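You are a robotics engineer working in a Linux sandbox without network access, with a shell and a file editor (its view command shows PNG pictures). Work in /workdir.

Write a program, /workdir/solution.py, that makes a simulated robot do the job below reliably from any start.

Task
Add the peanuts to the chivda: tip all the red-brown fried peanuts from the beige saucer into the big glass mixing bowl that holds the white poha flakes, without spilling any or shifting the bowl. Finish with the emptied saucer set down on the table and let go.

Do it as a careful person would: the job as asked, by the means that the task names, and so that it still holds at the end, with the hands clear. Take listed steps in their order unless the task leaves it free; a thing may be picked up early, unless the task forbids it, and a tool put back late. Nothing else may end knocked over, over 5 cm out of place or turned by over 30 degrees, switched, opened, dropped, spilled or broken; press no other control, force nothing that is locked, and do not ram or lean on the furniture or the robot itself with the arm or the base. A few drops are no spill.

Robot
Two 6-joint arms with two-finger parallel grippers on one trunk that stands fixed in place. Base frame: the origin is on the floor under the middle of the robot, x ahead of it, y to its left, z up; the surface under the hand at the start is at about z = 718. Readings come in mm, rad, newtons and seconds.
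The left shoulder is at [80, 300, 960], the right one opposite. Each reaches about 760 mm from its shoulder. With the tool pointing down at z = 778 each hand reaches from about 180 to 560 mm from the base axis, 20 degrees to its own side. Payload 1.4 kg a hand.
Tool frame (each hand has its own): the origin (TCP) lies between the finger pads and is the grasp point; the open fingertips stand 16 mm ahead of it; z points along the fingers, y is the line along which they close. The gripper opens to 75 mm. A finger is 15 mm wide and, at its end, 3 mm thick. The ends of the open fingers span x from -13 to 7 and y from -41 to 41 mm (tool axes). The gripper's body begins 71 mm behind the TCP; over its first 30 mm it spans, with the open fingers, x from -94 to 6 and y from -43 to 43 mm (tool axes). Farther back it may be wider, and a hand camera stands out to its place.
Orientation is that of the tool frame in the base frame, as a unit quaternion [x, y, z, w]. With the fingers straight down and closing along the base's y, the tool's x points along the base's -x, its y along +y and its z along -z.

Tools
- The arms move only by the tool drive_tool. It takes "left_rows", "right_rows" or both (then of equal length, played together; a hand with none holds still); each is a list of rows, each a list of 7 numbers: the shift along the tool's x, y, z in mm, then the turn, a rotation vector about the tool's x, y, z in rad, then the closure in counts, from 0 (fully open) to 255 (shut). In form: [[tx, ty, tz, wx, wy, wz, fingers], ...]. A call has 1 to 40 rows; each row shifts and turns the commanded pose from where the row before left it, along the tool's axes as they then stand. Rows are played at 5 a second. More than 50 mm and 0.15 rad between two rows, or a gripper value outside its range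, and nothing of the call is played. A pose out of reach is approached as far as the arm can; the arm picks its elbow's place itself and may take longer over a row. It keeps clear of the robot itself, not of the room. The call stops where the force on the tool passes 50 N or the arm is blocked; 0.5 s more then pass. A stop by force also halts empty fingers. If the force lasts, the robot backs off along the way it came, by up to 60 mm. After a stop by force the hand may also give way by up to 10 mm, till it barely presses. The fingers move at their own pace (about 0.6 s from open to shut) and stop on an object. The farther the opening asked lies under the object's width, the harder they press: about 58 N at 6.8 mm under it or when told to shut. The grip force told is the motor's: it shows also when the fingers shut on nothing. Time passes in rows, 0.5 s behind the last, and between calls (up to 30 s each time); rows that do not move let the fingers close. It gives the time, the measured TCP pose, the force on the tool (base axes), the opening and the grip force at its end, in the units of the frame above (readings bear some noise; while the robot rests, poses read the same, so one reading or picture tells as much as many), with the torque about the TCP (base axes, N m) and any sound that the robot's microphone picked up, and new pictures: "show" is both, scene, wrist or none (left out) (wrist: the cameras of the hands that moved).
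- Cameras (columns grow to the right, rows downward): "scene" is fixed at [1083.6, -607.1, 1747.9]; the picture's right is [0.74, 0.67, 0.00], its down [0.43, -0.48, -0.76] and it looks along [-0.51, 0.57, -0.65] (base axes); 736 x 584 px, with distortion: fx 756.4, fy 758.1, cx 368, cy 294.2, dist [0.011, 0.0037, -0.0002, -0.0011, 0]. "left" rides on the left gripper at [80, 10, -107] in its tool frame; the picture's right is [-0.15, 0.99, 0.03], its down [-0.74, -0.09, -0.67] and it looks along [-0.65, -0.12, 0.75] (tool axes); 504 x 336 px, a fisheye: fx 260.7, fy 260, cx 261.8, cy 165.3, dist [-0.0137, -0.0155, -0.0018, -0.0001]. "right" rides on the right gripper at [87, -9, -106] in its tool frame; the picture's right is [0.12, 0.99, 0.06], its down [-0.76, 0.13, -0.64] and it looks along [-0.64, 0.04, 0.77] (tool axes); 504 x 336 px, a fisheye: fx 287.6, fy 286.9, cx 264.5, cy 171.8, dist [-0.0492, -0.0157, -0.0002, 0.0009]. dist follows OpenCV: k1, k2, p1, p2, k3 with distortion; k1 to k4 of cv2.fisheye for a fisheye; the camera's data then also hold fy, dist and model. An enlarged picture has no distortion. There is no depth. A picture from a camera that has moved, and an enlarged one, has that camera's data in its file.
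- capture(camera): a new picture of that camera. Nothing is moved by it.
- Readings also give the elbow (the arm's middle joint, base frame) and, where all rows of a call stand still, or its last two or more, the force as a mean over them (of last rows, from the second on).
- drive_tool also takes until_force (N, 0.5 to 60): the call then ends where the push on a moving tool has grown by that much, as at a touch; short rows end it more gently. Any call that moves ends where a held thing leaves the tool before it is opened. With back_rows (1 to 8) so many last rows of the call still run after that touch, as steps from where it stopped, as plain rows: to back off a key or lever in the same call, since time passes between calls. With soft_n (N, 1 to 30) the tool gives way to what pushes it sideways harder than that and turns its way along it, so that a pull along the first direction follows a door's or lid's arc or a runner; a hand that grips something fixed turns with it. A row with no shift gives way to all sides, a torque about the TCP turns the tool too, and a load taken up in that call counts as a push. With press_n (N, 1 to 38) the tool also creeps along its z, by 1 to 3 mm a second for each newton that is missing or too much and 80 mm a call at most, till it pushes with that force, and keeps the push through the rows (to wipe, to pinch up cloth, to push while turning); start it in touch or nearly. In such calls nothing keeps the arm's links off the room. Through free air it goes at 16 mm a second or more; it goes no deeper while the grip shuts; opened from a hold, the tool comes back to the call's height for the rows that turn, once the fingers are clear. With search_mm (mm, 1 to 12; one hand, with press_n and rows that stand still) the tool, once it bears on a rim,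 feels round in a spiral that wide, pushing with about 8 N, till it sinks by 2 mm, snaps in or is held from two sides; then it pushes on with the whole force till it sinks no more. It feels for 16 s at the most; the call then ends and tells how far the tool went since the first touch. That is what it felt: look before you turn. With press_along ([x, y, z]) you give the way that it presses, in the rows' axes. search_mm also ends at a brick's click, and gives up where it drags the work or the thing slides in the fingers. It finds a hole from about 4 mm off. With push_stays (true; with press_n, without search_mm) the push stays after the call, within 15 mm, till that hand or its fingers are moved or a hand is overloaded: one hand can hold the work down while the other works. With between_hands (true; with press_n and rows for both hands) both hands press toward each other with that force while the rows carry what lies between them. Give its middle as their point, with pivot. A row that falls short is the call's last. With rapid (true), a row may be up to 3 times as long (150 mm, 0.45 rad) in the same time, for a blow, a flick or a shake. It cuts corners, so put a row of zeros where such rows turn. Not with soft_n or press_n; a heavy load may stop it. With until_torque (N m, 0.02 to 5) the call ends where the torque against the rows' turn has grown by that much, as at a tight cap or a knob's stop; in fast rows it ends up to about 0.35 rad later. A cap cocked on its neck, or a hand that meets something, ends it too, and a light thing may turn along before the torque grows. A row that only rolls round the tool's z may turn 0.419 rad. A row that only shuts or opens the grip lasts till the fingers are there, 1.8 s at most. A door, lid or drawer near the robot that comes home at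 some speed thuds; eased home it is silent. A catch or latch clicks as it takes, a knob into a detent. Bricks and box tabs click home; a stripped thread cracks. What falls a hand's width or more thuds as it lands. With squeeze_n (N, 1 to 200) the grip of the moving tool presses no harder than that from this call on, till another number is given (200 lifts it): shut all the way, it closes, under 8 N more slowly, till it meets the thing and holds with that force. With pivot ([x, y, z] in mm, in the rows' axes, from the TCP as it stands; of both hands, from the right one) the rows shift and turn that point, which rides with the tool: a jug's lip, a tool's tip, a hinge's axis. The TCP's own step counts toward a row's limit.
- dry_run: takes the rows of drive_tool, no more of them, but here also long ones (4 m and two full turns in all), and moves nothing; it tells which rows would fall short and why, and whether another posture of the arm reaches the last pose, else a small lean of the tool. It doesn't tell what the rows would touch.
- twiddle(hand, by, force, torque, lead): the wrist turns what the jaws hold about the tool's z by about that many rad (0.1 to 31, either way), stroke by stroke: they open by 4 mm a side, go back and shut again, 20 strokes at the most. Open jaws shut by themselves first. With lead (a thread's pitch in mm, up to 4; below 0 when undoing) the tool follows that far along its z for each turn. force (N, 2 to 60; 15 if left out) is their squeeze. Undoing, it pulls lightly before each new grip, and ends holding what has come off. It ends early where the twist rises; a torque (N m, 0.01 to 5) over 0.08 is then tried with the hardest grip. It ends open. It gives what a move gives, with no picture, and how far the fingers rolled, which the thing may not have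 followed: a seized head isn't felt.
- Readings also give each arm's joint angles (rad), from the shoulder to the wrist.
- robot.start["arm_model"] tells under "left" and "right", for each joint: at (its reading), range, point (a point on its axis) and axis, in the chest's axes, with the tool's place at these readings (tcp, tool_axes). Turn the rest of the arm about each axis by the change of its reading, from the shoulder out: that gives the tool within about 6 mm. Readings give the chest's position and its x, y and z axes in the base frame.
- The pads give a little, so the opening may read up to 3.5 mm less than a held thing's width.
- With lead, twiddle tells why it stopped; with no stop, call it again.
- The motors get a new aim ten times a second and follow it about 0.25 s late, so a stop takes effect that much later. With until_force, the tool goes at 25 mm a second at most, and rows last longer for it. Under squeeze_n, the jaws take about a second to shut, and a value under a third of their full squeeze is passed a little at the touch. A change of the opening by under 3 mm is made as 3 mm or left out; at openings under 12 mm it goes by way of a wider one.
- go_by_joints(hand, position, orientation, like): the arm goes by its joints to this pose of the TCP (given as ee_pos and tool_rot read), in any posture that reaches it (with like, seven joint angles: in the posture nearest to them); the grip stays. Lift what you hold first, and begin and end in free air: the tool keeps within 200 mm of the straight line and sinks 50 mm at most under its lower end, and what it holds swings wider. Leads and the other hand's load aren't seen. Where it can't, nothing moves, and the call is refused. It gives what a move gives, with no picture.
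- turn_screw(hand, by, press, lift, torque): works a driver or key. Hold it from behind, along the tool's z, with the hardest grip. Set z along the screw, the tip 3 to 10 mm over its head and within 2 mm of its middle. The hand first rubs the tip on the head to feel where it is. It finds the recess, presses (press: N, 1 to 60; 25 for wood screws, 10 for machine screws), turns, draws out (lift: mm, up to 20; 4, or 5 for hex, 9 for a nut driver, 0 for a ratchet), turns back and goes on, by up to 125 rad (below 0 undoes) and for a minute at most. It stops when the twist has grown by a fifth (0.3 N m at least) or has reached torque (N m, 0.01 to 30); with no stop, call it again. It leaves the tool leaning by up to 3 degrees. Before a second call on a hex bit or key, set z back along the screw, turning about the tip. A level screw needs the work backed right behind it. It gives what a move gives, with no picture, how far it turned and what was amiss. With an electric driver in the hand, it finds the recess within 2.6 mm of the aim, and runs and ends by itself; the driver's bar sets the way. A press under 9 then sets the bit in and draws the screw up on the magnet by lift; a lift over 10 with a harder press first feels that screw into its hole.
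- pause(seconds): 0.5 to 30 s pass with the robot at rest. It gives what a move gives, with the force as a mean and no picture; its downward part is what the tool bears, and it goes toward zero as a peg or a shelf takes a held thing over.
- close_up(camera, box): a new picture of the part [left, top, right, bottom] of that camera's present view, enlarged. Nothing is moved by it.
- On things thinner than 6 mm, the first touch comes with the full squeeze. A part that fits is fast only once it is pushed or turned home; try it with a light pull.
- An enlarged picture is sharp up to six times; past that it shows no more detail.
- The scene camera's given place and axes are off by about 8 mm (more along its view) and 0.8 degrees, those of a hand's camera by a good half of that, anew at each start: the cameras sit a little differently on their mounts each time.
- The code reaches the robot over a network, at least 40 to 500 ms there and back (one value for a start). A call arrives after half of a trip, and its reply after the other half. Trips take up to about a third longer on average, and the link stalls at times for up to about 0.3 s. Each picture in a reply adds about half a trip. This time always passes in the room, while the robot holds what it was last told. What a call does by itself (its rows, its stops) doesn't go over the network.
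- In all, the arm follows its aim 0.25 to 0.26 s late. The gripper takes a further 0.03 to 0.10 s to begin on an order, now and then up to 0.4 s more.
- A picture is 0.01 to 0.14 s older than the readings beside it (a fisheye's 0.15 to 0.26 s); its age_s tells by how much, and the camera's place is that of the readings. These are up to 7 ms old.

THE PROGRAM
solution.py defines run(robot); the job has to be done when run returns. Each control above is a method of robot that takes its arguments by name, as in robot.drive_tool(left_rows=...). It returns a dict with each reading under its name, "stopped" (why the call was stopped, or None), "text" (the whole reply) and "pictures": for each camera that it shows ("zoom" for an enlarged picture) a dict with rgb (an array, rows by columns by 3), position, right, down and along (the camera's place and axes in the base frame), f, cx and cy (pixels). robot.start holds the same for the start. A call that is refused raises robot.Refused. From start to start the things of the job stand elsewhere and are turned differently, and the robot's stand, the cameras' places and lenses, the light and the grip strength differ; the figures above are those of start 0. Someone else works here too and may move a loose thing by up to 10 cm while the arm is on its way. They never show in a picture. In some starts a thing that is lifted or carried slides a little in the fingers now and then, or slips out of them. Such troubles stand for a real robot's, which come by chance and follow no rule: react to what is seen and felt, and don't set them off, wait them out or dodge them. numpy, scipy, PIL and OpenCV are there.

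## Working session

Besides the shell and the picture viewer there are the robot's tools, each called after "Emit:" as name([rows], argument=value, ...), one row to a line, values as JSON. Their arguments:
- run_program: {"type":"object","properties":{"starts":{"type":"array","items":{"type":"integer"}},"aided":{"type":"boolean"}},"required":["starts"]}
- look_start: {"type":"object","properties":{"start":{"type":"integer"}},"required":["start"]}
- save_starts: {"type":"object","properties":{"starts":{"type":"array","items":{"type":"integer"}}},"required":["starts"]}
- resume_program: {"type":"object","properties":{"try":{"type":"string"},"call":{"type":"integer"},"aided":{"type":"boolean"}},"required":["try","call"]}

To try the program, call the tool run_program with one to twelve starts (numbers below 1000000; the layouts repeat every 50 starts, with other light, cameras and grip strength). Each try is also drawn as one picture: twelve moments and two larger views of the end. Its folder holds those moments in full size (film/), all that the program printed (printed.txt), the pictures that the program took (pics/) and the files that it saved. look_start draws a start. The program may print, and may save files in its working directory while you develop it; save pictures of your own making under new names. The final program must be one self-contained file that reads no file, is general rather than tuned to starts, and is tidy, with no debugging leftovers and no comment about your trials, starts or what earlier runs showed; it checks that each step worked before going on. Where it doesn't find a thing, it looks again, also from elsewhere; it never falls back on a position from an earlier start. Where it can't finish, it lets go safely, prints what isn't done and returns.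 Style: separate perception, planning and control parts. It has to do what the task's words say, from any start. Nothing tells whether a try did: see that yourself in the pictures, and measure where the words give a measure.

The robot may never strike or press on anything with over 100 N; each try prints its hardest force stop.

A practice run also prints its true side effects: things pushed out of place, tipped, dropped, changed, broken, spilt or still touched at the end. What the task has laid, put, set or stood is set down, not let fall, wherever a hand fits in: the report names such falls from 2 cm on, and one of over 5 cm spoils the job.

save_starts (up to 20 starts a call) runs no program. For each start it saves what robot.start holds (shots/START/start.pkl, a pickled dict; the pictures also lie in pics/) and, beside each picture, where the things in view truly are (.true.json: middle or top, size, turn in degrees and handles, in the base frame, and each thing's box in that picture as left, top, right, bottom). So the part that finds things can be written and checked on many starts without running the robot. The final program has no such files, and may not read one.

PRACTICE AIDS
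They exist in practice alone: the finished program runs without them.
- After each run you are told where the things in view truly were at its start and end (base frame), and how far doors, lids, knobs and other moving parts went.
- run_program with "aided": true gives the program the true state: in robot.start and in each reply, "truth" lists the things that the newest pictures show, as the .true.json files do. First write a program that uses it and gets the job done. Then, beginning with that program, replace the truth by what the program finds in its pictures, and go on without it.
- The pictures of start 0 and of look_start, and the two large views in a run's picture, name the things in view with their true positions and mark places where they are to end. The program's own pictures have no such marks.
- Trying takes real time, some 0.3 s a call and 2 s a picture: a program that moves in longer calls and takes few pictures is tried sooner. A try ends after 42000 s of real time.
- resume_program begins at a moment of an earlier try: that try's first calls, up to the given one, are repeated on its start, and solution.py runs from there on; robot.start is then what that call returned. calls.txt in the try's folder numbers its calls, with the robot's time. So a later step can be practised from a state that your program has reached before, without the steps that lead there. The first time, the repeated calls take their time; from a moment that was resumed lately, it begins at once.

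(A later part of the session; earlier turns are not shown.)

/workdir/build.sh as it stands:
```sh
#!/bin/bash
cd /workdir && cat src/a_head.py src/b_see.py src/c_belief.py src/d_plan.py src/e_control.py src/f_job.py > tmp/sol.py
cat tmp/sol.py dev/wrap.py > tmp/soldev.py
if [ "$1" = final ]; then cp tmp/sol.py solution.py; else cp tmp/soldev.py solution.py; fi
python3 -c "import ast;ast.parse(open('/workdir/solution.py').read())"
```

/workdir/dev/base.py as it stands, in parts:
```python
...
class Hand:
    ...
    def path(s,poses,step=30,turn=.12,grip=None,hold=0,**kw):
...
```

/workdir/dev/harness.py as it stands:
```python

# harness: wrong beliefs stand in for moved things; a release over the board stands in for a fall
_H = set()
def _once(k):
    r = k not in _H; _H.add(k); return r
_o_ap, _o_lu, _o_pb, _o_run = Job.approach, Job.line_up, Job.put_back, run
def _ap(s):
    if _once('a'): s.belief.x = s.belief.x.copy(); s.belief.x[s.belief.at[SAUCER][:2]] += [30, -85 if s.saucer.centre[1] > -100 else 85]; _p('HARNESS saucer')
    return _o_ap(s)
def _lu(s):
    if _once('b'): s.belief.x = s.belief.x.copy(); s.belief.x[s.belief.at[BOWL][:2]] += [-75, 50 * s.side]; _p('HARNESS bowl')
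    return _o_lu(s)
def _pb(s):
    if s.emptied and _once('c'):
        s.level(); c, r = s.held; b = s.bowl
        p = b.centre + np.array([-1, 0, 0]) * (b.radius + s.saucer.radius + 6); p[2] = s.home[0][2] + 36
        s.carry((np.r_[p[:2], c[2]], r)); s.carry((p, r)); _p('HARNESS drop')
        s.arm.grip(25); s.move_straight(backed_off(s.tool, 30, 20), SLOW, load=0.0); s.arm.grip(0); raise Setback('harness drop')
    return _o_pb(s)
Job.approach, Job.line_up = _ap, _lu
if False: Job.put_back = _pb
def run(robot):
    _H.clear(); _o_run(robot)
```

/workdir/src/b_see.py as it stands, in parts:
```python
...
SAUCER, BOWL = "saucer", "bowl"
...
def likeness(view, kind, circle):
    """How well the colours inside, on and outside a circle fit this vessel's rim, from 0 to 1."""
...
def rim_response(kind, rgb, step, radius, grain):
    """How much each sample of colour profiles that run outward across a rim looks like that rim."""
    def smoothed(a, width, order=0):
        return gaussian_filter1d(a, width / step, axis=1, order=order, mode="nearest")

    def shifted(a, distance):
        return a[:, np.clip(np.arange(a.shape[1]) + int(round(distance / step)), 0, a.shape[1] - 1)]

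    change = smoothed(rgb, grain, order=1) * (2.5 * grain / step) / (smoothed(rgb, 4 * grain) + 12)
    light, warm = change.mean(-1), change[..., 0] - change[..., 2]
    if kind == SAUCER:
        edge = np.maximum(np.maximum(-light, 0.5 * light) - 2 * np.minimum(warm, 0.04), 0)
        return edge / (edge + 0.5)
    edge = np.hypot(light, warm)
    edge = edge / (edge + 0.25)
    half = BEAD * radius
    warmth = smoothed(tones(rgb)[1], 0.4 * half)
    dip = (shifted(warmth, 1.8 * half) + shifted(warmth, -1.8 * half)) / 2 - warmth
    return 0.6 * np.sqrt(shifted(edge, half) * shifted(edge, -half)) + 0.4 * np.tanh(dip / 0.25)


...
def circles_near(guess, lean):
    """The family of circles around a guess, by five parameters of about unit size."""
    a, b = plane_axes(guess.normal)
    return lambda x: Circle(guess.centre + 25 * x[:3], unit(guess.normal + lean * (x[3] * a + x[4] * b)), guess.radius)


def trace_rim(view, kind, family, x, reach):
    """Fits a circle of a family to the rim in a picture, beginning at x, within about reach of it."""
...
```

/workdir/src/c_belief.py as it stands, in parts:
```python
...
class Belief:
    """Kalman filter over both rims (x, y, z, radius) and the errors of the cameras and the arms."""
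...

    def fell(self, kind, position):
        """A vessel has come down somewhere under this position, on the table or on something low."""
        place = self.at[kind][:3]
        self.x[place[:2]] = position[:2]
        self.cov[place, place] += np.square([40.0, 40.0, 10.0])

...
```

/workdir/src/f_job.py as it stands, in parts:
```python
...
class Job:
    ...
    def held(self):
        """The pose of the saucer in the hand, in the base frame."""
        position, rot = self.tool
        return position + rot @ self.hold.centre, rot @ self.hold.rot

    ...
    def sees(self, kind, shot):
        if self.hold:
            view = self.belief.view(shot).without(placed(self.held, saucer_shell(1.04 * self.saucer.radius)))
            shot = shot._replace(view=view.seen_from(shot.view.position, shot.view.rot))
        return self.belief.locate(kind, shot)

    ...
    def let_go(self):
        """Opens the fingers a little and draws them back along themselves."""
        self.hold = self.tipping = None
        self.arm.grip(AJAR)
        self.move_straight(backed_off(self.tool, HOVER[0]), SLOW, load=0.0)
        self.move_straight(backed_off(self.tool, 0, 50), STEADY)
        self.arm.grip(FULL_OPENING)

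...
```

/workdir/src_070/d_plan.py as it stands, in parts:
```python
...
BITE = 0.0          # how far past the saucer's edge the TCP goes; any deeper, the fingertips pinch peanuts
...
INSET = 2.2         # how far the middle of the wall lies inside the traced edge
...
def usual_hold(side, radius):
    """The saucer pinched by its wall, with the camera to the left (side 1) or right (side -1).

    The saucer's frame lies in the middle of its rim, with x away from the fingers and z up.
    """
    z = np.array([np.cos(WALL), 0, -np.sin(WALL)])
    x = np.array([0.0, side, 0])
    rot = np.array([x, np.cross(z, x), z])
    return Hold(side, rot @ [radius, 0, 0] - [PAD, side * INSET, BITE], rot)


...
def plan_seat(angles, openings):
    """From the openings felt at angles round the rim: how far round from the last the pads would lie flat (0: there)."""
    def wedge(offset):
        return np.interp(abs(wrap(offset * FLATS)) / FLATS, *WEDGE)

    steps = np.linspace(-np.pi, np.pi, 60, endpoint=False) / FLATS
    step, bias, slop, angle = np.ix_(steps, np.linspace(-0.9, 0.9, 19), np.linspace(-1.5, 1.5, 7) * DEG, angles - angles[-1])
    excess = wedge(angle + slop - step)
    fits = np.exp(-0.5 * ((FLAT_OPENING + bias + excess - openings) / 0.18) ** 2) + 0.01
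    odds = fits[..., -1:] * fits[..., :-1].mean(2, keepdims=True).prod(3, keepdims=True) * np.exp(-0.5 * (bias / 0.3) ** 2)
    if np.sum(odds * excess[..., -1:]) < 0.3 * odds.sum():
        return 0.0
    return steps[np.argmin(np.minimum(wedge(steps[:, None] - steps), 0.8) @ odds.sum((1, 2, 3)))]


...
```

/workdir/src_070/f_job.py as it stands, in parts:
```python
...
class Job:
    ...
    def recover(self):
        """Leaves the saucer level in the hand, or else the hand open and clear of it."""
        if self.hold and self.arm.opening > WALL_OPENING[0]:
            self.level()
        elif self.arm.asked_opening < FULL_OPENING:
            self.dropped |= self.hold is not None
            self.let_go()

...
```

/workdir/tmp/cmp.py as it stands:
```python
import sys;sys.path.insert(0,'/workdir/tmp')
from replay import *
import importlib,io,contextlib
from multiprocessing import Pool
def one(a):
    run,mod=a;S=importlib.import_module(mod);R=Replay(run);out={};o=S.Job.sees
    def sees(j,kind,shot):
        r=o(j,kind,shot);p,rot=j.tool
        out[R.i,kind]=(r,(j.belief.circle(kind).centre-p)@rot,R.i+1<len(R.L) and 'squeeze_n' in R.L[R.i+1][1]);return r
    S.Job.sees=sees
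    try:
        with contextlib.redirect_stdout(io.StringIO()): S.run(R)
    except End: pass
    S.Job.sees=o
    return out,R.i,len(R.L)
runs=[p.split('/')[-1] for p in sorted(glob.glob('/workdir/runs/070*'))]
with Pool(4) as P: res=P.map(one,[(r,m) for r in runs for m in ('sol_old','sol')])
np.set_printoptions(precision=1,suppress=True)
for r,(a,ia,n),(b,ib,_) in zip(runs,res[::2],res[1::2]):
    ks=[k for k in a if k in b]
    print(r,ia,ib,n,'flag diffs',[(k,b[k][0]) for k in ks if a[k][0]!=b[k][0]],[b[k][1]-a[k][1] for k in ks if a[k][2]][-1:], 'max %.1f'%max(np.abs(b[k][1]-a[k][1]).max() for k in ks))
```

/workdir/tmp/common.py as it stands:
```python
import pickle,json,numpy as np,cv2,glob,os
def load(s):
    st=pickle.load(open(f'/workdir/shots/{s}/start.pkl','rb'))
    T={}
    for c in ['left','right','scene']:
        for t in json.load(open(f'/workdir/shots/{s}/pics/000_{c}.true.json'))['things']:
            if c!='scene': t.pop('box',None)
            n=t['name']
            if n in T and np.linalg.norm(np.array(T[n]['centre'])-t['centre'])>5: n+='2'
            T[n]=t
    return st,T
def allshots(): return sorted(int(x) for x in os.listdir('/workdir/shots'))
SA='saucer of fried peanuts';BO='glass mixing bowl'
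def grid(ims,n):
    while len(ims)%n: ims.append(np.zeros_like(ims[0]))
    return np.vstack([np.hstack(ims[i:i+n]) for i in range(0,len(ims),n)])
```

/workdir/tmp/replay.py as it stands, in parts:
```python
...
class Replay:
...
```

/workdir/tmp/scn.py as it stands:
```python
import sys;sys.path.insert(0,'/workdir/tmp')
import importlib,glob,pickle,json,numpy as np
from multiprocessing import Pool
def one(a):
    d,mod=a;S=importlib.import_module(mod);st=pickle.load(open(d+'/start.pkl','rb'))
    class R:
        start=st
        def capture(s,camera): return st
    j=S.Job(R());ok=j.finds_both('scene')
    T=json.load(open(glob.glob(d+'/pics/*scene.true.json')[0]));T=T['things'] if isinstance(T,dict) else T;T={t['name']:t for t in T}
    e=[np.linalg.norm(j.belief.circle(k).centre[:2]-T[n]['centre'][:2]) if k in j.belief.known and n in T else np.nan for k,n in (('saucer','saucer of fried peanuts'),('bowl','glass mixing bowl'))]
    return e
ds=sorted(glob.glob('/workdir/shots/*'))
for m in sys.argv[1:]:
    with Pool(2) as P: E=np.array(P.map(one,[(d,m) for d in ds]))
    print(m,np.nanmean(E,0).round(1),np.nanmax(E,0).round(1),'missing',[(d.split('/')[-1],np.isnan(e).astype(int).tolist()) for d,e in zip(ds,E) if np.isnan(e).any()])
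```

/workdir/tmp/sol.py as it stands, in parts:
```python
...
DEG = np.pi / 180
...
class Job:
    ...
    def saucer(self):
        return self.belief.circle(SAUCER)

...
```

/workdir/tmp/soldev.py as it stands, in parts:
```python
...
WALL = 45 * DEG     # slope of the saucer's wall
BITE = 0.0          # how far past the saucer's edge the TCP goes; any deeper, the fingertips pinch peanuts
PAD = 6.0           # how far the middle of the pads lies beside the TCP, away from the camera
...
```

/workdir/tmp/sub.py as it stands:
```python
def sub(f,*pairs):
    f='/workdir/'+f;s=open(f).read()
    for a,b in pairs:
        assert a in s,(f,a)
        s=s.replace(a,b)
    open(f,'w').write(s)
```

View /workdir/tmp/m0.png

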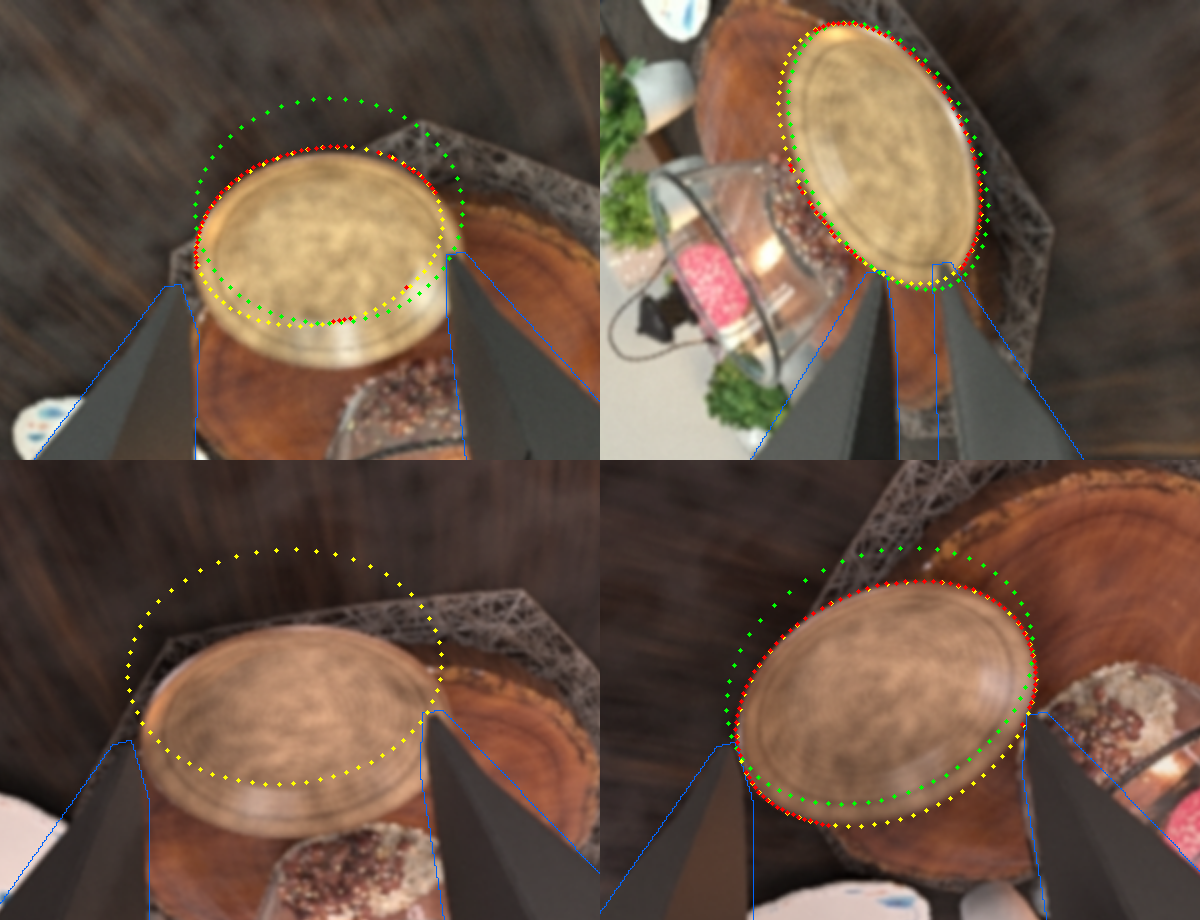

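```bash
cd /workdir && python3 - <<'E'
import sys; sys.path.insert(0,'tmp')
from sub import sub
sub('src/b_see.py',('np.maximum(np.maximum(-light, 0.5 * light) - 2 * np.minimum(warm, 0.04), 0)','np.maximum(-light, 0.5 * light) + np.maximum(-2 * warm, 0.7 * warm)'))
E
./build.sh; python3 - <<'E'
import sys,pickle,numpy as np; sys.path.insert(0,'/workdir/tmp')
import sol as S
for v,g in pickle.load(open('/workdir/tmp/brd.pkl','rb')):
    s=S.trace_rim(v,'saucer',S.circles_near(g,.04),np.zeros(5),9);print('%.2f %.2f %.2f'%(s.share,s.clarity,S.likeness(v,'saucer',s.circle)))
E
OMP_NUM_THREADS=1 python3 tmp/cmp.py; OMP_NUM_THREADS=1 python3 tmp/scn.py sol
```

```text
0.37 0.37 0.66
0.88 0.95 0.00
0.19 0.19 0.00
0.90 0.94 0.00
070_start101 103 19 104 flag diffs [] [] max 7.2
070_start16 57 57 58 flag diffs [] [array([ 0.7, -0.3, -1.7])] max 1.8
070_start235 58 5 59 flag diffs [] [] max 597.0
070_start237 58 58 59 flag diffs [] [array([ 0.4, -0.1, -0.4])] max 5.2
070_start302 125 17 126 flag diffs [] [] max 6.2
070_start303 73 73 74 flag diffs [] [array([ 0.4,  0.2, -0.5])] max 4.7
070_start305 69 69 70 flag diffs [] [array([ 0.9,  0.3, -0.9])] max 4.2
070_start307 56 56 57 flag diffs [] [array([ 0.3,  0.1, -0.5])] max 2.9
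070_start309 68 68 69 flag diffs [] [array([ 0.1,  0.1, -0.3])] max 4.8
070_start31 64 5 65 flag diffs [] [] max 614.9
070_start312 95 95 96 flag diffs [] [array([ 0.2,  0.1, -0.2])] max 5.9
070_start314 90 90 91 flag diffs [] [array([ 0.4,  0.1, -0.5])] max 3.9
sol [12.1 10.7] [35.  33.2] missing []
```

```bash
cd /workdir && cat > tmp/cmp2.py <<'E'
import sys;sys.path.insert(0,'/workdir/tmp')
from replay import *
import importlib,io,contextlib
from multiprocessing import Pool
def one(a):
    run,mod=a;S=importlib.import_module(mod);R=Replay(run);out={};o=S.Belief.fused;oh=S.Job.check_hold;rad=[]
    def f(b,kind,shot,g,drift):
        r=o(b,kind,shot,g,drift)
        if kind=='saucer' and not drift and shot.camera!='scene' and (R.i not in out or r[0]<out[R.i][0]): out[R.i]=(r[0],g.clarity)
        return r
    def ch(j,*a): rad.append(j.saucer.radius);raise End
    S.Belief.fused=f;S.Job.check_hold=ch
    try:
        with contextlib.redirect_stdout(io.StringIO()): S.run(R)
    except End: pass
    S.Belief.fused=o;S.Job.check_hold=oh
    t=[t for t in R.start.get('truth') or [] if 'peanuts' in t['name']]
    return out,(rad[0]/(max(t[0]['size'][:2])/2) if t and rad else np.nan)
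runs=[p.split('/')[-1] for p in sorted(glob.glob('/workdir/runs/070*')+glob.glob('/workdir/runs/066*'))]
with Pool(2) as P: res=P.map(one,[(r,m) for r in runs for m in ('sol_old','sol')])
np.set_printoptions(precision=3,suppress=True,linewidth=200)
A=[];B=[]
for (a,_),(b,_) in zip(res[::2],res[1::2]):
    for k in a:
        if k in b: A.append(a[k]);B.append(b[k])
for X,r in ((A,res[::2]),(B,res[1::2])):
    X=np.array(X);print(len(X),X.mean(0),np.percentile(X[:,0],[50,90,100]),np.percentile(X[:,1],[0,10,50]),np.array([x[1] for x in r[:12]]))
E
OMP_NUM_THREADS=1 python3 tmp/cmp2.py
```

```text
191 [1.355 0.979] [ 0.76   2.392 33.853] [0.683 0.949 0.99 ] [1.015 1.006 1.015 1.017 1.025 1.007 1.001 1.01  1.035 1.008 1.004 1.008]
191 [1.174 0.975] [ 0.73   2.61  11.062] [0.757 0.94  0.981] [1.011 1.002 1.013 1.01  1.022 1.002   nan 1.008   nan   nan   nan 1.005]
```

```bash
cd /workdir && sed -i 's/^BITE = 0.0 /BITE = 0.5 /' src/d_plan.py && ./build.sh && sed -e 's/^Job.approach, Job.line_up = _ap, _lu//' -e 's/^if False: //' dev/harness.py | cat tmp/soldev.py - > solution.py
```

```text
(no output)
```

Emit:
run_program(starts=[309,305], aided=true)

```text
start 309: the program ran to its end; ended at 375 s after 170 calls; force stops 0; side effects: none; picture: runs/081_start309/film.png
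truly, at the start (base frame, mm): saucer of fried peanuts middle [384.0, -10.0, 810.0], turned 167.0 degrees; glass mixing bowl middle [808.0, 204.0, 865.0], turned 45.0 degrees; teaspoon middle [600.0, -273.0, 803.0], turned -26.0 degrees; spoon middle [610.0, -178.0, 805.0], turned -49.0 degrees; napkin middle [626.0, -443.0, 798.0], its own corners [[533.0, -329.0, 796.0], [532.0, -335.0, 798.0], [540.0, -334.0, 799.0], [544.0, -331.0, 800.0]], 26% lying open; salt cup middle [746.0, -290.0, 807.0], turned -110.0 degrees; saucer of chana dal middle [705.0, 527.0, 807.0], turned -105.0 degrees; flowered plate middle [711.0, -62.0, 808.0], turned -68.0 degrees; round wooden board middle [788.0, 212.0, 809.0], turned -96.0 degrees; openwork place mat middle [810.0, 212.0, 797.0], turned -96.0 degrees; turmeric cup middle [833.0, -351.0, 807.0], turned -106.0 degrees
truly, at the end (base frame, mm): saucer of fried peanuts middle [644.0, 200.0, 835.0], turned -125.0 degrees; glass mixing bowl middle [808.0, 204.0, 865.0], turned 45.0 degrees; teaspoon middle [600.0, -273.0, 803.0], turned -26.0 degrees; napkin middle [626.0, -443.0, 798.0], its own corners [[533.0, -329.0, 796.0], [532.0, -335.0, 798.0], [540.0, -334.0, 799.0], [544.0, -331.0, 800.0]], 26% lying open; spoon middle [610.0, -178.0, 805.0], turned -49.0 degrees
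                                                                                                                                                                                                                                                                                                                                                                                                                                                                                                                                                                                                                                                                                                                                                                                                                                                                                                                                                                                                                                                                                                                                                                                                                                                                                                                                                                                                                                                                                                                                                                                                                                                                                                                                                                                                                                                                                                                                                                                                                                                                                                                                                                                                                                                                                                                                                                                                                                                                                                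                                                                                          end 375.1

start 305: the program ran to its end; ended at 258 s after 145 calls; force stops 0; side effects: none; picture: runs/081_start305/film.png
truly, at the start (base frame, mm): saucer of fried peanuts middle [378.0, -117.0, 712.0], turned -140.0 degrees; glass mixing bowl middle [720.0, 155.0, 760.0], turned -89.0 degrees; steel snack bowl middle [499.0, 523.0, 718.0], turned -100.0 degrees; teaspoon middle [613.0, -339.0, 705.0], turned 2.0 degrees; saucer of chana dal middle [609.0, 439.0, 709.0], turned -56.0 degrees; spoon middle [638.0, -241.0, 707.0], turned -29.0 degrees; napkin middle [688.0, -454.0, 700.0], its own corners [[584.0, -372.0, 699.0], [585.0, -378.0, 700.0], [591.0, -375.0, 701.0], [594.0, -372.0, 702.0]], 26% lying open; round wooden board middle [701.0, 154.0, 710.0], turned -83.0 degrees; steel snack bowl middle [618.0, 573.0, 718.0], turned -79.0 degrees; flowered plate middle [688.0, -103.0, 709.0], turned -55.0 degrees; openwork place mat middle [721.0, 159.0, 699.0], turned -83.0 degrees; kitchen scale tare button middle [496.0, 652.0, 716.0], slid to -0.0 (shut 0.0, open 2.0); artificial fir tree middle [796.0, 313.0, 775.0], turned -83.0 degrees; salt cup middle [787.0, -314.0, 709.0], turned -123.0 degrees
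truly, at the end (base frame, mm): saucer of fried peanuts middle [376.0, -111.0, 712.0], turned -116.0 degrees; glass mixing bowl middle [720.0, 155.0, 760.0], turned -89.0 degrees
truly, parts that move: kitchen scale tare button slides from 0 (shut) to 2 (open) mm: -0 at the start, -0 to -0 on the way, -0 at the end
                                                                                                                                                                                                                                                                                                                                                                                                                                                                                                                                                                                                                                                                                                                                                                                                                                                                                                                                                                                                                                                                                                                                                                                                                                                                                                                                                                                                                                                                                                                                                                                                                                                                                                                                                                                                                                                                                                                                                                                                                                                                                                                                                              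                                                                                                                                                                                                                                                                                                                                                                                                                            end 258.4
```

```bash
cd /workdir && for s in 309 305; do echo "-- $s"; awk '/HARNESS drop/{p=1} p{print}' runs/081_start$s/printed.txt | grep -v "grip \|move \|== \|True" | cut -c1-120 | head -14; done
```

```text
-- 309
[ 63 123.2] HARNESS drop
Setback: harness drop
[ 72 144.2] sees saucer left False [618.3 199.7 815.7] r 73.5 [-25.7  -0.3 -33.3] ['0.17/0.17']
[ 75 148.4] peanut area 0.0
[ 81 165.1] sees saucer left False [642.4 205.6 838.2] r 73.2 [ -1.6   5.6 -10.8] ['0.65/0.76']
Setback: the saucer was lost from sight on the way to it
[ 87 178.7] peanut area 0.0
[ 93 193.3] sees saucer left False [642.7 205.3 838.6] r 73.1 [ -1.3   5.3 -10.4] ['0.64/0.74']
Setback: the saucer was lost from sight on the way to it
[ 99 207.0] peanut area 0.0
[105 221.6] sees saucer left False [642.7 205.1 838.7] r 73.0 [ -1.3   5.1 -10.3] ['0.64/0.74']
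Setback: the saucer was lost from sight on the way to it
[111 235.3] peanut area 0.0
[117 249.9] sees saucer left False [642.7 204.9 838.9] r 73.0 [ -1.3   4.9 -10.1] ['0.62/0.72']
-- 305
[ 96 153.2] HARNESS drop
Setback: harness drop
[105 173.3] sees saucer left False [543.3 152.9 719.9] r 66.7 [-22.7   2.9 -26.1] (0.65 0.91 d0 s1705.9) (0.65 0.91 d60 
[108 177.2] peanut area 0.0
[118 199.2] seat 4.1 step 0.0 off 2.1
[119 199.2] hold bite [-5.2  1.5] cx -7.5 rot [ 2.8  0.9 -0.9] op 4.1 tilt 3.2 true 2 err [ 3.2 -0.8 -8.3] 
[122 204.8] hold bite [-5.2  1.5] cx -7.5 rot [ 2.8  0.9 -0.9] op 4.1 tilt 0.2 true 1 err [ 4.3 -2.3 -6.9] 
[124 210.7] hold bite [-4.7  1.1] cx -7.7 rot [ 3.2  1.  -1. ] op 4.1 tilt 0.8 true 1 err [-0.3 -8.6 -5.9] 
[133 229.9] sees saucer left False [564.8 151.1 740.5] r 66.1 [188.8 262.1  15.5] (0.56 1.00 d0 s5333.7) (0.56 1.00 d60 
[134 229.9] sees saucer scene False [564.8 151.1 740.5] r 66.1 [188.8 262.1  15.5] ['0.21/0.21']
[136 234.1] sees saucer left False [564.8 151.  740.5] r 66.1 [188.8 262.   15.5] (0.53 0.94 d0 s5163.8) (0.53 0.94 d60 
[137 234.1] sees saucer scene False [564.8 151.  740.5] r 66.1 [188.8 262.   15.5] ['0.21/0.21']
[139 240.2] sees saucer left False [564.8 151.1 740.4] r 66.1 [188.8 262.1  15.4] ['0.25/0.27']
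[140 240.2] sees saucer scene False [564.8 151.1 740.4] r 66.1 [188.8 262.1  15.4] ['0.22/0.22']
```

```bash
cd /workdir && python3 - <<'E'
import sys; sys.path.insert(0,'tmp')
from sub import sub
sub('src/c_belief.py',('def fell(self','def released(self'))
sub('src/f_job.py',
('''            if self.hold:
                self.dropped = True
                self.belief.fell(SAUCER, self.held[0])
''','''            self.dropped |= self.hold is not None
'''),
('''        self.hold = self.tipping = None
''','''        if self.hold:
            self.belief.released(SAUCER, self.held[0])
        self.hold = self.tipping = None
'''))
E
./build.sh; python3 tmp/s2.py 081 | cut -c1-330; grep "seat" runs/081_start305/printed.txt runs/080_start305/printed.txt | cut -c18-
```

```text
* 305 l-1 l-1 258.4 ['harness drop', "the hand's camera does not show the saucer where it was seen"]  A 0.0 0.0 0.0 seat 4.9 5.2 4.1 4.1 4.6 4.3 4.3 4.1 | b -3 -3 -3 -3 -3 -2 -3 -3 -4 -4 -3 -6 -5 -5 -5 | gap 27 47 lip [-9.0, -9.0, 10.0]
* 309 l-1 l-1 l-1 l-1 l-1 l-1 l-1 l-1 l-1 375.1 ['harness drop', 'the saucer was lost from sight on the way to it', 'the saucer was lost from sight on the way to it', 'the saucer was lost from sight on the way to it', 'the saucer was lost from sight on the way to it', 'the saucer was lost from sight on the way to it', 'the sauce
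/printed.txt:[ 19  34.3] seat 4.9 step -5.6 off -6.3
/printed.txt:[ 27  42.5] seat 5.2 step -9.8 off -10.8
/printed.txt:[ 33  50.0] seat 4.1 step 0.4 off 0.5
/printed.txt:[ 39  56.1] seat 4.1 step -1.5 off 0.4
/printed.txt:[ 47  63.9] seat 4.6 step 3.7 off -1.9
/printed.txt:[ 57  73.8] seat 4.3 step -3.0 off 2.4
/printed.txt:[ 67  83.2] seat 4.3 step 1.9 off -1.0
/printed.txt:[118 199.2] seat 4.1 step 0.0 off 2.1
/printed.txt:[ 21  36.3] seat 5.2 step -7.5 off -7.3
/printed.txt:[ 29  44.8] seat 4.9 step -5.6 off 7.9
/printed.txt:[ 35  51.9] seat 4.1 step 0.0 off 2.1
```

```bash
cd /workdir && cp -r src src_081 && grep -n "BITE" src/*.py dev/wrap.py && python3 - <<'E'
import sys; sys.path.insert(0,'tmp')
from sub import sub
sub('src/d_plan.py',
('''BITE = 0.5          # how far past the saucer's edge the TCP goes; any deeper, the fingertips pinch peanuts
''','''WALL_LENGTH = 0.45  # from its edge to its foot, in radii
LEEWAY = 27.5       # how far short of that foot the TCP stays, so that the fingertips do not jam a peanut
'''),
('side * INSET, BITE]','side * INSET, WALL_LENGTH * radius - LEEWAY]'),
('''    if np.sum(odds * excess[..., -1:]) < 0.3 * odds.sum():
        return 0.0
    return steps[np.argmin(np.minimum(wedge(steps[:, None] - steps), 0.8) @ odds.sum((1, 2, 3)))]
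''','''    best = steps[np.argmin(np.minimum(wedge(steps[:, None] - steps), 0.8) @ odds.sum((1, 2, 3)))]
    there = np.sum(odds * excess[..., -1:]) < 0.3 * odds.sum() or abs(best) < DEG
    return 0.0 if there else best
'''))
E
./build.sh
```

```text
src/d_plan.py:6:BITE = 0.5          # how far past the saucer's edge the TCP goes; any deeper, the fingertips pinch peanuts
src/d_plan.py:40:    return Hold(side, rot @ [radius, 0, 0] - [PAD, side * INSET, BITE], rot)
```

Emit:
run_program(starts=[31,314,307,235,237,320,321,322,323,324,325,326])

```text
start 31: the program ran to its end; ended at 190 s after 102 calls; force stops 0; side effects: none; picture: runs/082_start31/film.png
truly, at the start (base frame, mm): saucer of fried peanuts middle [312.0, -212.0, 743.0], turned -62.0 degrees; glass mixing bowl middle [665.0, 36.0, 793.0], turned -87.0 degrees; saucer of chana dal middle [519.0, 388.0, 740.0], turned -60.0 degrees; spoon middle [537.0, -347.0, 737.0], turned 16.0 degrees; teaspoon middle [553.0, -407.0, 736.0], turned -3.0 degrees; flowered plate middle [597.0, -184.0, 740.0], turned -61.0 degrees; steel snack bowl middle [517.0, 534.0, 749.0], turned -63.0 degrees; napkin middle [560.0, -545.0, 731.0], its own corners [[462.0, -450.0, 730.0], [461.0, -456.0, 731.0], [469.0, -454.0, 732.0], [472.0, -451.0, 733.0]], 26% lying open; salt cup middle [678.0, -398.0, 740.0], turned -52.0 degrees; steel snack bowl middle [648.0, 483.0, 749.0], turned -69.0 degrees; round wooden board middle [638.0, 78.0, 741.0], turned -89.0 degrees; chilli cup middle [722.0, -253.0, 740.0], turned -47.0 degrees; kitchen scale tare button middle [465.0, 637.0, 747.0], slid to -0.0 (shut 0.0, open 2.0); artificial fir tree middle [753.0, 232.0, 811.0], turned -89.0 degrees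; openwork place mat middle [659.0, 81.0, 730.0], turned -89.0 degrees; artificial spider plant middle [746.0, -121.0, 824.0], turned -89.0 degrees
truly, at the end (base frame, mm): saucer of fried peanuts middle [313.0, -204.0, 743.0], turned -60.0 degrees; glass mixing bowl middle [665.0, 36.0, 793.0], turned -87.0 degrees; saucer of chana dal middle [519.0, 388.0, 740.0], turned -60.0 degrees
truly, parts that move: kitchen scale tare button slides from 0 (shut) to 2 (open) mm: -0 at the start, -0 to -0 on the way, -0 at the end
                                                                                                                                                                                                                                                                                                                                                                                                                                                                                                                                                                                                                                                                                                                                                                                                                                                                                                                                                                                                                                                                                                                                                                                                                                                                                                                                                                                                                                                                                                                                                                                                                                                                                                                                                                                                                                                                                                                                    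                                                                                                                                                                                                                                                                                                                                                                                                                                                                                                                                                                                                                                                      end 189.8

start 314: the program ran to its end; ended at 191 s after 120 calls; force stops 0; side effects: none; picture: runs/082_start314/film.png
truly, at the start (base frame, mm): saucer of fried peanuts middle [302.0, -230.0, 803.0], turned -165.0 degrees; glass mixing bowl middle [714.0, 61.0, 858.0], turned -73.0 degrees; spoon middle [529.0, -337.0, 797.0], turned 0.0 degrees; saucer of chana dal middle [556.0, 406.0, 800.0], turned -35.0 degrees; teaspoon middle [586.0, -423.0, 795.0], turned -14.0 degrees; flowered plate middle [624.0, -183.0, 801.0], turned -65.0 degrees; steel snack bowl middle [540.0, 554.0, 810.0], turned -92.0 degrees; napkin middle [557.0, -571.0, 790.0], its own corners [[458.0, -460.0, 789.0], [457.0, -467.0, 790.0], [465.0, -465.0, 791.0], [469.0, -463.0, 793.0]], 26% lying open; salt cup middle [714.0, -363.0, 800.0], turned -86.0 degrees; round wooden board middle [688.0, 97.0, 801.0], turned -93.0 degrees; openwork place mat middle [710.0, 98.0, 789.0], turned -93.0 degrees; turmeric cup middle [737.0, -474.0, 800.0], turned -130.0 degrees; chilli cup middle [795.0, -272.0, 800.0], turned -99.0 degrees; artificial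 spider plant middle [790.0, -127.0, 894.0], turned -93.0 degrees; kitchen scale tare button middle [557.0, 686.0, 808.0], slid to -0.0 (shut 0.0, open 2.0); artificial fir tree middle [823.0, 254.0, 875.0], turned -93.0 degrees
truly, at the end (base frame, mm): saucer of fried peanuts middle [303.0, -226.0, 803.0], turned -164.0 degrees; glass mixing bowl middle [714.0, 61.0, 858.0], turned -73.0 degrees
truly, parts that move: kitchen scale tare button slides from 0 (shut) to 2 (open) mm: -0 at the start, -0 to -0 on the way, -0 at the end
                                                                                                                                                                                                                                                                                                                                                                                                                                                                                                                                                                                                                                                                                                                                                                                                                                                                                                                                                                                                                                                                                                                                                                                                                                                                                                                                                                                                                                                                                                                                                                                                                                                                                                                                                                                                                                                                                                                          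                                                                                                                                                                                                                                                                                                                                                                                                                                                                                                                                                                                                                                                                end 190.9

start 307: the program ran to its end; ended at 157 s after 67 calls; force stops 0; side effects: none; picture: runs/082_start307/film.png
truly, at the start (base frame, mm): saucer of fried peanuts middle [334.0, 61.0, 749.0], turned 11.0 degrees; glass mixing bowl middle [645.0, 145.0, 800.0], turned -6.0 degrees; teaspoon middle [525.0, -341.0, 742.0], turned 5.0 degrees; saucer of chana dal middle [520.0, 419.0, 746.0], turned -107.0 degrees; spoon middle [575.0, -267.0, 744.0], turned -5.0 degrees; napkin middle [570.0, -486.0, 737.0], its own corners [[471.0, -391.0, 736.0], [471.0, -397.0, 737.0], [478.0, -395.0, 738.0], [481.0, -392.0, 739.0]], 26% lying open; steel snack bowl middle [447.0, 559.0, 756.0], turned -148.0 degrees; flowered plate middle [604.0, -123.0, 747.0], turned -61.0 degrees; salt cup middle [680.0, -337.0, 746.0], turned -90.0 degrees; round wooden board middle [644.0, 140.0, 748.0], turned -89.0 degrees; openwork place mat middle [665.0, 143.0, 736.0], turned -89.0 degrees; steel snack bowl middle [597.0, 564.0, 756.0], turned -69.0 degrees; artificial fir tree middle [758.0, 295.0, 814.0], turned -89.0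 degrees; chilli cup middle [777.0, -192.0, 746.0], turned -108.0 degrees; kitchen scale tare button middle [429.0, 694.0, 754.0], slid to -0.0 (shut 0.0, open 2.0); turmeric cup middle [798.0, -388.0, 746.0], turned -54.0 degrees
truly, at the end (base frame, mm): saucer of fried peanuts middle [337.0, 57.0, 749.0], turned 19.0 degrees; glass mixing bowl middle [645.0, 145.0, 800.0], turned -6.0 degrees; steel snack bowl middle [447.0, 559.0, 756.0], turned -148.0 degrees; teaspoon middle [525.0, -341.0, 742.0], turned 5.0 degrees; saucer of chana dal middle [520.0, 419.0, 746.0], turned -107.0 degrees; spoon middle [575.0, -267.0, 744.0], turned -5.0 degrees
truly, parts that move: kitchen scale tare button slides from 0 (shut) to 2 (open) mm: -0 at the start, -0 to -0 on the way, -0 at the end
                                                                                                                                                                                                                                                                                                                                                                                                                                                                                                                                                                                                                                                                                                                                                                                                                                                                                                                                                                                                                                                                                                                                                                                                                                                                                                                                                                                                                                                                                                                                                                                                                                                       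                                                                                                                                                                                                                                                                                                                                                                                                                                                                                                                                                                                                                                                                                                                                                                                                                                                                                                                                   end 157.2

start 235: the program ran to its end; ended at 181 s after 84 calls; force stops 0; side effects: spilled 6 ml or g; spilled 6 ml, and the words allow no drop; something was spilt; picture: runs/082_start235/film.png
truly, at the start (base frame, mm): saucer of fried peanuts middle [408.0, -58.0, 709.0], turned -144.0 degrees; glass mixing bowl middle [728.0, 13.0, 757.0], turned -65.0 degrees; spoon middle [548.0, -374.0, 704.0], turned -1.0 degrees; steel snack bowl middle [561.0, 422.0, 715.0], turned -68.0 degrees; saucer of chana dal middle [613.0, 287.0, 706.0], turned -91.0 degrees; flowered plate middle [642.0, -227.0, 707.0], turned -66.0 degrees; teaspoon middle [596.0, -436.0, 703.0], turned -16.0 degrees; kitchen scale tare button middle [596.0, 546.0, 713.0], slid to -0.0 (shut 0.0, open 2.0); napkin middle [577.0, -571.0, 697.0], its own corners [[491.0, -471.0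, 696.0], [490.0, -477.0, 697.0], [497.0, -475.0, 698.0], [500.0, -473.0, 700.0]], 26% lying open; steel snack bowl middle [752.0, 415.0, 715.0], turned -123.0 degrees; artificial spider plant middle [791.0, -180.0, 788.0], turned -94.0 degrees; salt cup middle [742.0, -469.0, 706.0], turned -74.0 degrees; sugar cup middle [781.0, -383.0, 708.0], turned -108.0 degrees; turmeric cup middle [710.0, -559.0, 706.0], turned -41.0 degrees; chilli cup middle [805.0, -304.0, 706.0], turned -83.0 degrees; kitchen scale middle [676.0, 595.0, 704.0], turned -91.0 degrees
truly, at the end (base frame, mm): saucer of fried peanuts middle [407.0, -61.0, 709.0], turned -143.0 degrees; glass mixing bowl middle [728.0, 13.0, 758.0], turned -65.0 degrees
truly, parts that move: kitchen scale tare button slides from 0 (shut) to 2 (open) mm: -0 at the start, -0 to -0 on the way, -0 at the end
                                                                                                                                                                                                                                                                                                                                                                                                                                                                                                                                                                                                                                                                                                                                                                                                                                                                                                                                                                                                                                                                                                                                                                                                                                                                                                                                                                                                                                                                                                                                                                         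                                                                                                                                                                                                                                                                                                                                                                                                                                                                                                                                                                                                                                                                                                                                                                                                                                                                                                                                                                                                                 end 180.5

start 237: the program ran to its end; ended at 168 s after 84 calls; force stops 0; side effects: none; picture: runs/082_start237/film.png
truly, at the start (base frame, mm): saucer of fried peanuts middle [405.0, -47.0, 736.0], turned 157.0 degrees; glass mixing bowl middle [715.0, 158.0, 786.0], turned -110.0 degrees; spoon middle [616.0, -249.0, 730.0], turned 15.0 degrees; teaspoon middle [637.0, -304.0, 729.0], turned -2.0 degrees; napkin middle [647.0, -442.0, 724.0], its own corners [[548.0, -349.0, 723.0], [548.0, -355.0, 724.0], [555.0, -353.0, 725.0], [558.0, -350.0, 726.0]], 26% lying open; saucer of chana dal middle [659.0, 473.0, 733.0], turned -70.0 degrees; steel snack bowl middle [540.0, 585.0, 742.0], turned -99.0 degrees; round wooden board middle [713.0, 177.0, 734.0], turned -88.0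 degrees; flowered plate middle [677.0, -83.0, 734.0], turned -60.0 degrees; openwork place mat middle [733.0, 180.0, 723.0], turned -88.0 degrees; salt cup middle [803.0, -292.0, 733.0], turned -46.0 degrees; kitchen scale tare button middle [528.0, 695.0, 740.0], slid to -0.0 (shut 0.0, open 2.0); artificial fir tree middle [823.0, 331.0, 799.0], turned -88.0 degrees; steel snack bowl middle [685.0, 606.0, 742.0], turned -88.0 degrees; chilli cup middle [794.0, -167.0, 733.0], turned -96.0 degrees
truly, at the end (base frame, mm): saucer of fried peanuts middle [401.0, -39.0, 736.0], turned 154.0 degrees; glass mixing bowl middle [715.0, 158.0, 786.0], turned -110.0 degrees
truly, parts that move: kitchen scale tare button slides from 0 (shut) to 2 (open) mm: -0 at the start, -0 to -0 on the way, -0 at the end
                                                                                                                                                                                                                                                                                                                                                                                                                                                                                                                                                                                                                                                                                                                                                                                                                                                                                                                                                                                                                                                                                                                                                                                                                                                                                                                                                                                                                                                                                                                                                                                                                                      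                                                                                                                                                                                                                                                                                                                                                                                                                                                                                                                                                                                                                                                                                                                                                                                                                                                                                                                                                    end 167.7

start 320: the program ran to its end; ended at 159 s after 76 calls; force stops 0; side effects: none; picture: runs/082_start320/film.png
truly, at the start (base frame, mm): saucer of fried peanuts middle [380.0, -49.0, 784.0], turned 164.0 degrees; glass mixing bowl middle [677.0, 19.0, 836.0], turned 68.0 degrees; saucer of chana dal middle [546.0, 335.0, 781.0], turned -47.0 degrees; spoon middle [497.0, -379.0, 778.0], turned -25.0 degrees; teaspoon middle [478.0, -440.0, 777.0], turned -22.0 degrees; flowered plate middle [595.0, -216.0, 781.0], turned -66.0 degrees; steel snack bowl middle [520.0, 496.0, 791.0], turned -103.0 degrees; salt cup middle [641.0, -376.0, 781.0], turned -140.0 degrees; steel snack bowl middle [658.0, 474.0, 791.0], turned -148.0 degrees; napkin middle [528.0, -580.0, 772.0], its own corners [[436.0, -475.0, 770.0], [435.0,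 -481.0, 772.0], [443.0, -479.0, 772.0], [446.0, -477.0, 774.0]], 26% lying open; kitchen scale tare button middle [529.0, 614.0, 788.0], slid to -0.0 (shut 0.0, open 2.0); chilli cup middle [750.0, -302.0, 781.0], turned -95.0 degrees; artificial spider plant middle [752.0, -165.0, 863.0], turned -94.0 degrees; turmeric cup middle [690.0, -508.0, 781.0], turned -131.0 degrees; round wooden board middle [659.0, 47.0, 783.0], turned -94.0 degrees; openwork place mat middle [680.0, 48.0, 771.0], turned -94.0 degrees
truly, at the end (base frame, mm): saucer of fried peanuts middle [380.0, -50.0, 784.0], turned 170.0 degrees; glass mixing bowl middle [677.0, 19.0, 836.0], turned 68.0 degrees; spoon middle [497.0, -379.0, 778.0], turned -25.0 degrees; teaspoon middle [478.0, -440.0, 777.0], turned -22.0 degrees; saucer of chana dal middle [546.0, 335.0, 781.0], turned -47.0 degrees; steel snack bowl middle [520.0, 496.0, 791.0], turned -103.0 degrees; flowered plate middle [595.0, -216.0, 781.0], turned -66.0 degrees; salt cup middle [641.0, -376.0, 781.0], turned -140.0 degrees; napkin middle [528.0, -580.0, 772.0], its own corners [[436.0, -475.0, 770.0], [435.0, -481.0, 772.0], [443.0, -479.0, 772.0], [446.0, -477.0, 774.0]], 26% lying open
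truly, parts that move: kitchen scale tare button slides from 0 (shut) to 2 (open) mm: -0 at the start, -0 to -0 on the way, -0 at the end
                                                                                                                                                                                                                                                                                                                                                                                                                                                                                                                                                                                                                                                                                                                                                                                                                                                                                                                                                                                                                                                                                                                                                                                                                                                                                                                                                                                                                                                                                                                                                                                                                                                                                                                                                                                                                                                                                                                                                                                                                                                                                                                                                                                                                                                                                                                                                     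                                                                                                                                                                                                                                     end 159.2

start 321: the program ran to its end; ended at 152 s after 60 calls; force stops 0; side effects: none; picture: runs/082_start321/film.png
truly, at the start (base frame, mm): saucer of fried peanuts middle [383.0, -148.0, 714.0], turned 167.0 degrees; glass mixing bowl middle [716.0, 77.0, 763.0], turned 14.0 degrees; saucer of chana dal middle [593.0, 337.0, 712.0], turned -65.0 degrees; steel snack bowl middle [529.0, 494.0, 721.0], turned -121.0 degrees; teaspoon middle [594.0, -402.0, 707.0], turned 2.0 degrees; spoon middle [626.0, -302.0, 710.0], turned -19.0 degrees; flowered plate middle [674.0, -179.0, 712.0], turned -61.0 degrees; steel snack bowl middle [682.0, 459.0, 721.0], turned -125.0 degrees; napkin middle [642.0, -527.0, 703.0], its own corners [[546.0, -436.0, 702.0], [546.0, -442.0, 703.0], [553.0, -440.0, 704.0], [556.0, -438.0, 705.0]], 26% lying open; kitchen scale tare button middle [520.0, 618.0, 719.0], slid to -0.0 (shut 0.0, open 2.0); round wooden board middle [711.0, 73.0, 713.0], turned -89.0 degrees; openwork place mat middle [731.0, 76.0, 702.0], turned -89.0 degrees; salt cup middle [804.0, -360.0, 712.0], turned -97.0 degrees
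truly, at the end (base frame, mm): saucer of fried peanuts middle [383.0, -138.0, 714.0], turned 168.0 degrees; glass mixing bowl middle [716.0, 77.0, 763.0], turned 14.0 degrees
truly, parts that move: kitchen scale tare button slides from 0 (shut) to 2 (open) mm: -0 at the start, -0 to -0 on the way, -0 at the end
                                                                                                                                                                                                                                                                                                                                                                                                                                                                                                                                                                                                                                                                                                                                                                                                                                                                                                                                                                                                                                                                                                                                                                                                                                                                                                                                                                                                                                                                                                                                                                                                                                                                                                                                                                                                                                                                                                                                                                                                                                                                                                                                                                 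                                                                                                                                                                                                                                                                                                                                                                                                                         end 151.6

start 322: the program ran to its end; ended at 152 s after 59 calls; force stops 0; side effects: none; picture: runs/082_start322/film.png
truly, at the start (base frame, mm): saucer of fried peanuts middle [348.0, -149.0, 760.0], turned 66.0 degrees; glass mixing bowl middle [687.0, 138.0, 810.0], turned 6.0 degrees; saucer of chana dal middle [528.0, 440.0, 757.0], turned -121.0 degrees; teaspoon middle [632.0, -327.0, 753.0], turned 4.0 degrees; spoon middle [621.0, -249.0, 755.0], turned 2.0 degrees; napkin middle [630.0, -449.0, 748.0], its own corners [[530.0, -359.0, 747.0], [530.0, -365.0, 748.0], [537.0, -362.0, 749.0], [540.0, -360.0, 750.0]], 26% lying open; round wooden board middle [683.0, 169.0, 758.0], turned -87.0 degrees; steel snack bowl middle [501.0, 599.0, 767.0], turned -91.0 degrees; flowered plate middle [653.0, -91.0, 757.0], turned -59.0 degrees; openwork place mat middle [703.0, 173.0, 747.0], turned -87.0 degrees; salt cup middle [754.0, -289.0, 757.0], turned -47.0 degrees; steel snack bowl middle [673.0, 554.0, 767.0], turned -94.0 degrees; artificial fir tree middle [790.0, 325.0, 827.0], turned -87.0 degrees; chilli cup middle [790.0, -195.0, 757.0], turned -80.0 degrees; kitchen scale tare button middle [512.0, 700.0, 764.0], slid to -0.0 (shut 0.0, open 2.0)
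truly, at the end (base frame, mm): saucer of fried peanuts middle [347.0, -143.0, 760.0], turned 65.0 degrees; glass mixing bowl middle [687.0, 138.0, 810.0], turned 6.0 degrees; saucer of chana dal middle [528.0, 440.0, 757.0], turned -121.0 degrees
truly, parts that move: kitchen scale tare button slides from 0 (shut) to 2 (open) mm: -0 at the start, -0 to -0 on the way, -0 at the end
                                                                                                                                                                                                                                                                                                                                                                                                                                                                                                                                                                                                                                                                                                                                                                                                                                                                                                                                                                                                                                                                                                                                                                                                                                                                                                                                                                                                                                                                                                                                                                                                                                                                                                                                                                                                                                                                                                                                                                                                                                                                                         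                                                                                                                                                                                                                                                                                                                                                                                                                                                                                                 end 152.2

start 323: the program ran to its end; ended at 150 s after 75 calls; force stops 0; side effects: none; picture: runs/082_start323/film.png
truly, at the start (base frame, mm): saucer of fried peanuts middle [332.0, -46.0, 840.0], turned 147.0 degrees; glass mixing bowl middle [688.0, 68.0, 897.0], turned 97.0 degrees; saucer of chana dal middle [583.0, 417.0, 837.0], turned -55.0 degrees; teaspoon middle [554.0, -448.0, 833.0], turned -1.0 degrees; spoon middle [605.0, -386.0, 834.0], turned 2.0 degrees; flowered plate middle [631.0, -187.0, 838.0], turned -64.0 degrees; steel snack bowl middle [505.0, 544.0, 848.0], turned -79.0 degrees; napkin middle [575.0, -579.0, 827.0], its own corners [[473.0, -470.0, 826.0], [472.0, -477.0, 827.0], [480.0, -475.0, 828.0], [484.0, -472.0, 830.0]], 26% lying open; salt cup middle [735.0, -333.0, 837.0], turned -90.0 degrees; round wooden board middle [687.0, 97.0, 839.0], turned -92.0 degrees; steel snack bowl middle [696.0, 522.0, 848.0], turned -94.0 degrees; openwork place mat middle [710.0, 99.0, 826.0], turned -92.0 degrees; chilli cup middle [793.0, -273.0, 837.0], turned -109.0 degrees; artificial spider plant middle [796.0, -125.0, 927.0], turned -92.0 degrees; artificial fir tree middle [818.0, 259.0, 917.0], turned -92.0 degrees
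truly, at the end (base frame, mm): saucer of fried peanuts middle [332.0, -38.0, 840.0], turned 150.0 degrees; glass mixing bowl middle [688.0, 68.0, 897.0], turned 97.0 degrees; teaspoon middle [554.0, -448.0, 833.0], turned -1.0 degrees; spoon middle [605.0, -386.0, 834.0], turned 2.0 degrees; napkin middle [575.0, -579.0, 827.0], its own corners [[473.0, -470.0, 826.0], [472.0, -477.0, 827.0], [480.0, -475.0, 828.0], [484.0, -472.0, 830.0]], 26% lying open; saucer of chana dal middle [583.0, 417.0, 837.0], turned -55.0 degrees; flowered plate middle [631.0, -187.0, 838.0], turned -64.0 degrees
                                                                                                                                                                                                                                                                                                                                                                                                                                                                                                                                                                                                                                                                                                                                                                                                                                                                                                                                                                                                                                                                                                                                                                                                                                                                                                                                                                                                                                                                                                                                                                                                                                                                                                                                                                                                                                                                   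                                                                                                                                                                                                                                                                                                                                                                                                                                                                                                                                                                                                                                                                                                                       end 150.4

start 324: the program ran to its end; ended at 151 s after 82 calls; force stops 0; side effects: none; picture: runs/082_start324/film.png
truly, at the start (base frame, mm): saucer of fried peanuts middle [407.0, -9.0, 829.0], turned 50.0 degrees; glass mixing bowl middle [704.0, 92.0, 885.0], turned 5.0 degrees; saucer of chana dal middle [539.0, 401.0, 826.0], turned -137.0 degrees; teaspoon middle [564.0, -436.0, 821.0], turned 1.0 degrees; spoon middle [609.0, -351.0, 822.0], turned -34.0 degrees; flowered plate middle [648.0, -190.0, 826.0], turned -62.0 degrees; steel snack bowl middle [510.0, 576.0, 836.0], turned -106.0 degrees; napkin middle [600.0, -591.0, 816.0], its own corners [[493.0, -482.0, 814.0], [493.0, -489.0, 816.0], [501.0, -487.0, 817.0], [505.0, -484.0, 818.0]], 26% lying open; round wooden board middle [700.0, 100.0, 827.0], turned -90.0 degrees; steel snack bowl middle [691.0, 542.0, 836.0], turned -63.0 degrees; openwork place mat middle [723.0, 102.0, 815.0], turned -90.0 degrees; salt cup middle [777.0, -404.0, 826.0], turned -56.0 degrees; chilli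 cup middle [797.0, -256.0, 826.0], turned -83.0 degrees; turmeric cup middle [744.0, -511.0, 826.0], turned -141.0 degrees; artificial fir tree middle [830.0, 268.0, 901.0], turned -90.0 degrees; artificial spider plant middle [815.0, -124.0, 915.0], turned -90.0 degrees
truly, at the end (base frame, mm): saucer of fried peanuts middle [408.0, -6.0, 829.0], turned 58.0 degrees; glass mixing bowl middle [704.0, 92.0, 885.0], turned 5.0 degrees; saucer of chana dal middle [539.0, 401.0, 826.0], turned -137.0 degrees; teaspoon middle [564.0, -436.0, 821.0], turned 1.0 degrees; steel snack bowl middle [510.0, 576.0, 836.0], turned -106.0 degrees; napkin middle [600.0, -591.0, 816.0], its own corners [[493.0, -482.0, 814.0], [493.0, -489.0, 816.0], [501.0, -487.0, 817.0], [505.0, -484.0, 818.0]], 26% lying open; spoon middle [609.0, -351.0, 822.0], turned -34.0 degrees
                                                                                                                                                                                                                                                                                                                                                                                                                                                                                                                                                                                                                                                                                                                                                                                                                                                                                                                                                                                                                                                                                                                                                                                                                                                                                                                                                                                                                                                                                                                                                                                 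                                                                                                                                                                                                                                                                                                                                                                                                                                                                                                                                                                                                                                                                                                                                                                                                                                                                                                                                                                                                         end 150.7

start 325: the program ran to its end; ended at 150 s after 72 calls; force stops 0; side effects: none; picture: runs/082_start325/film.png
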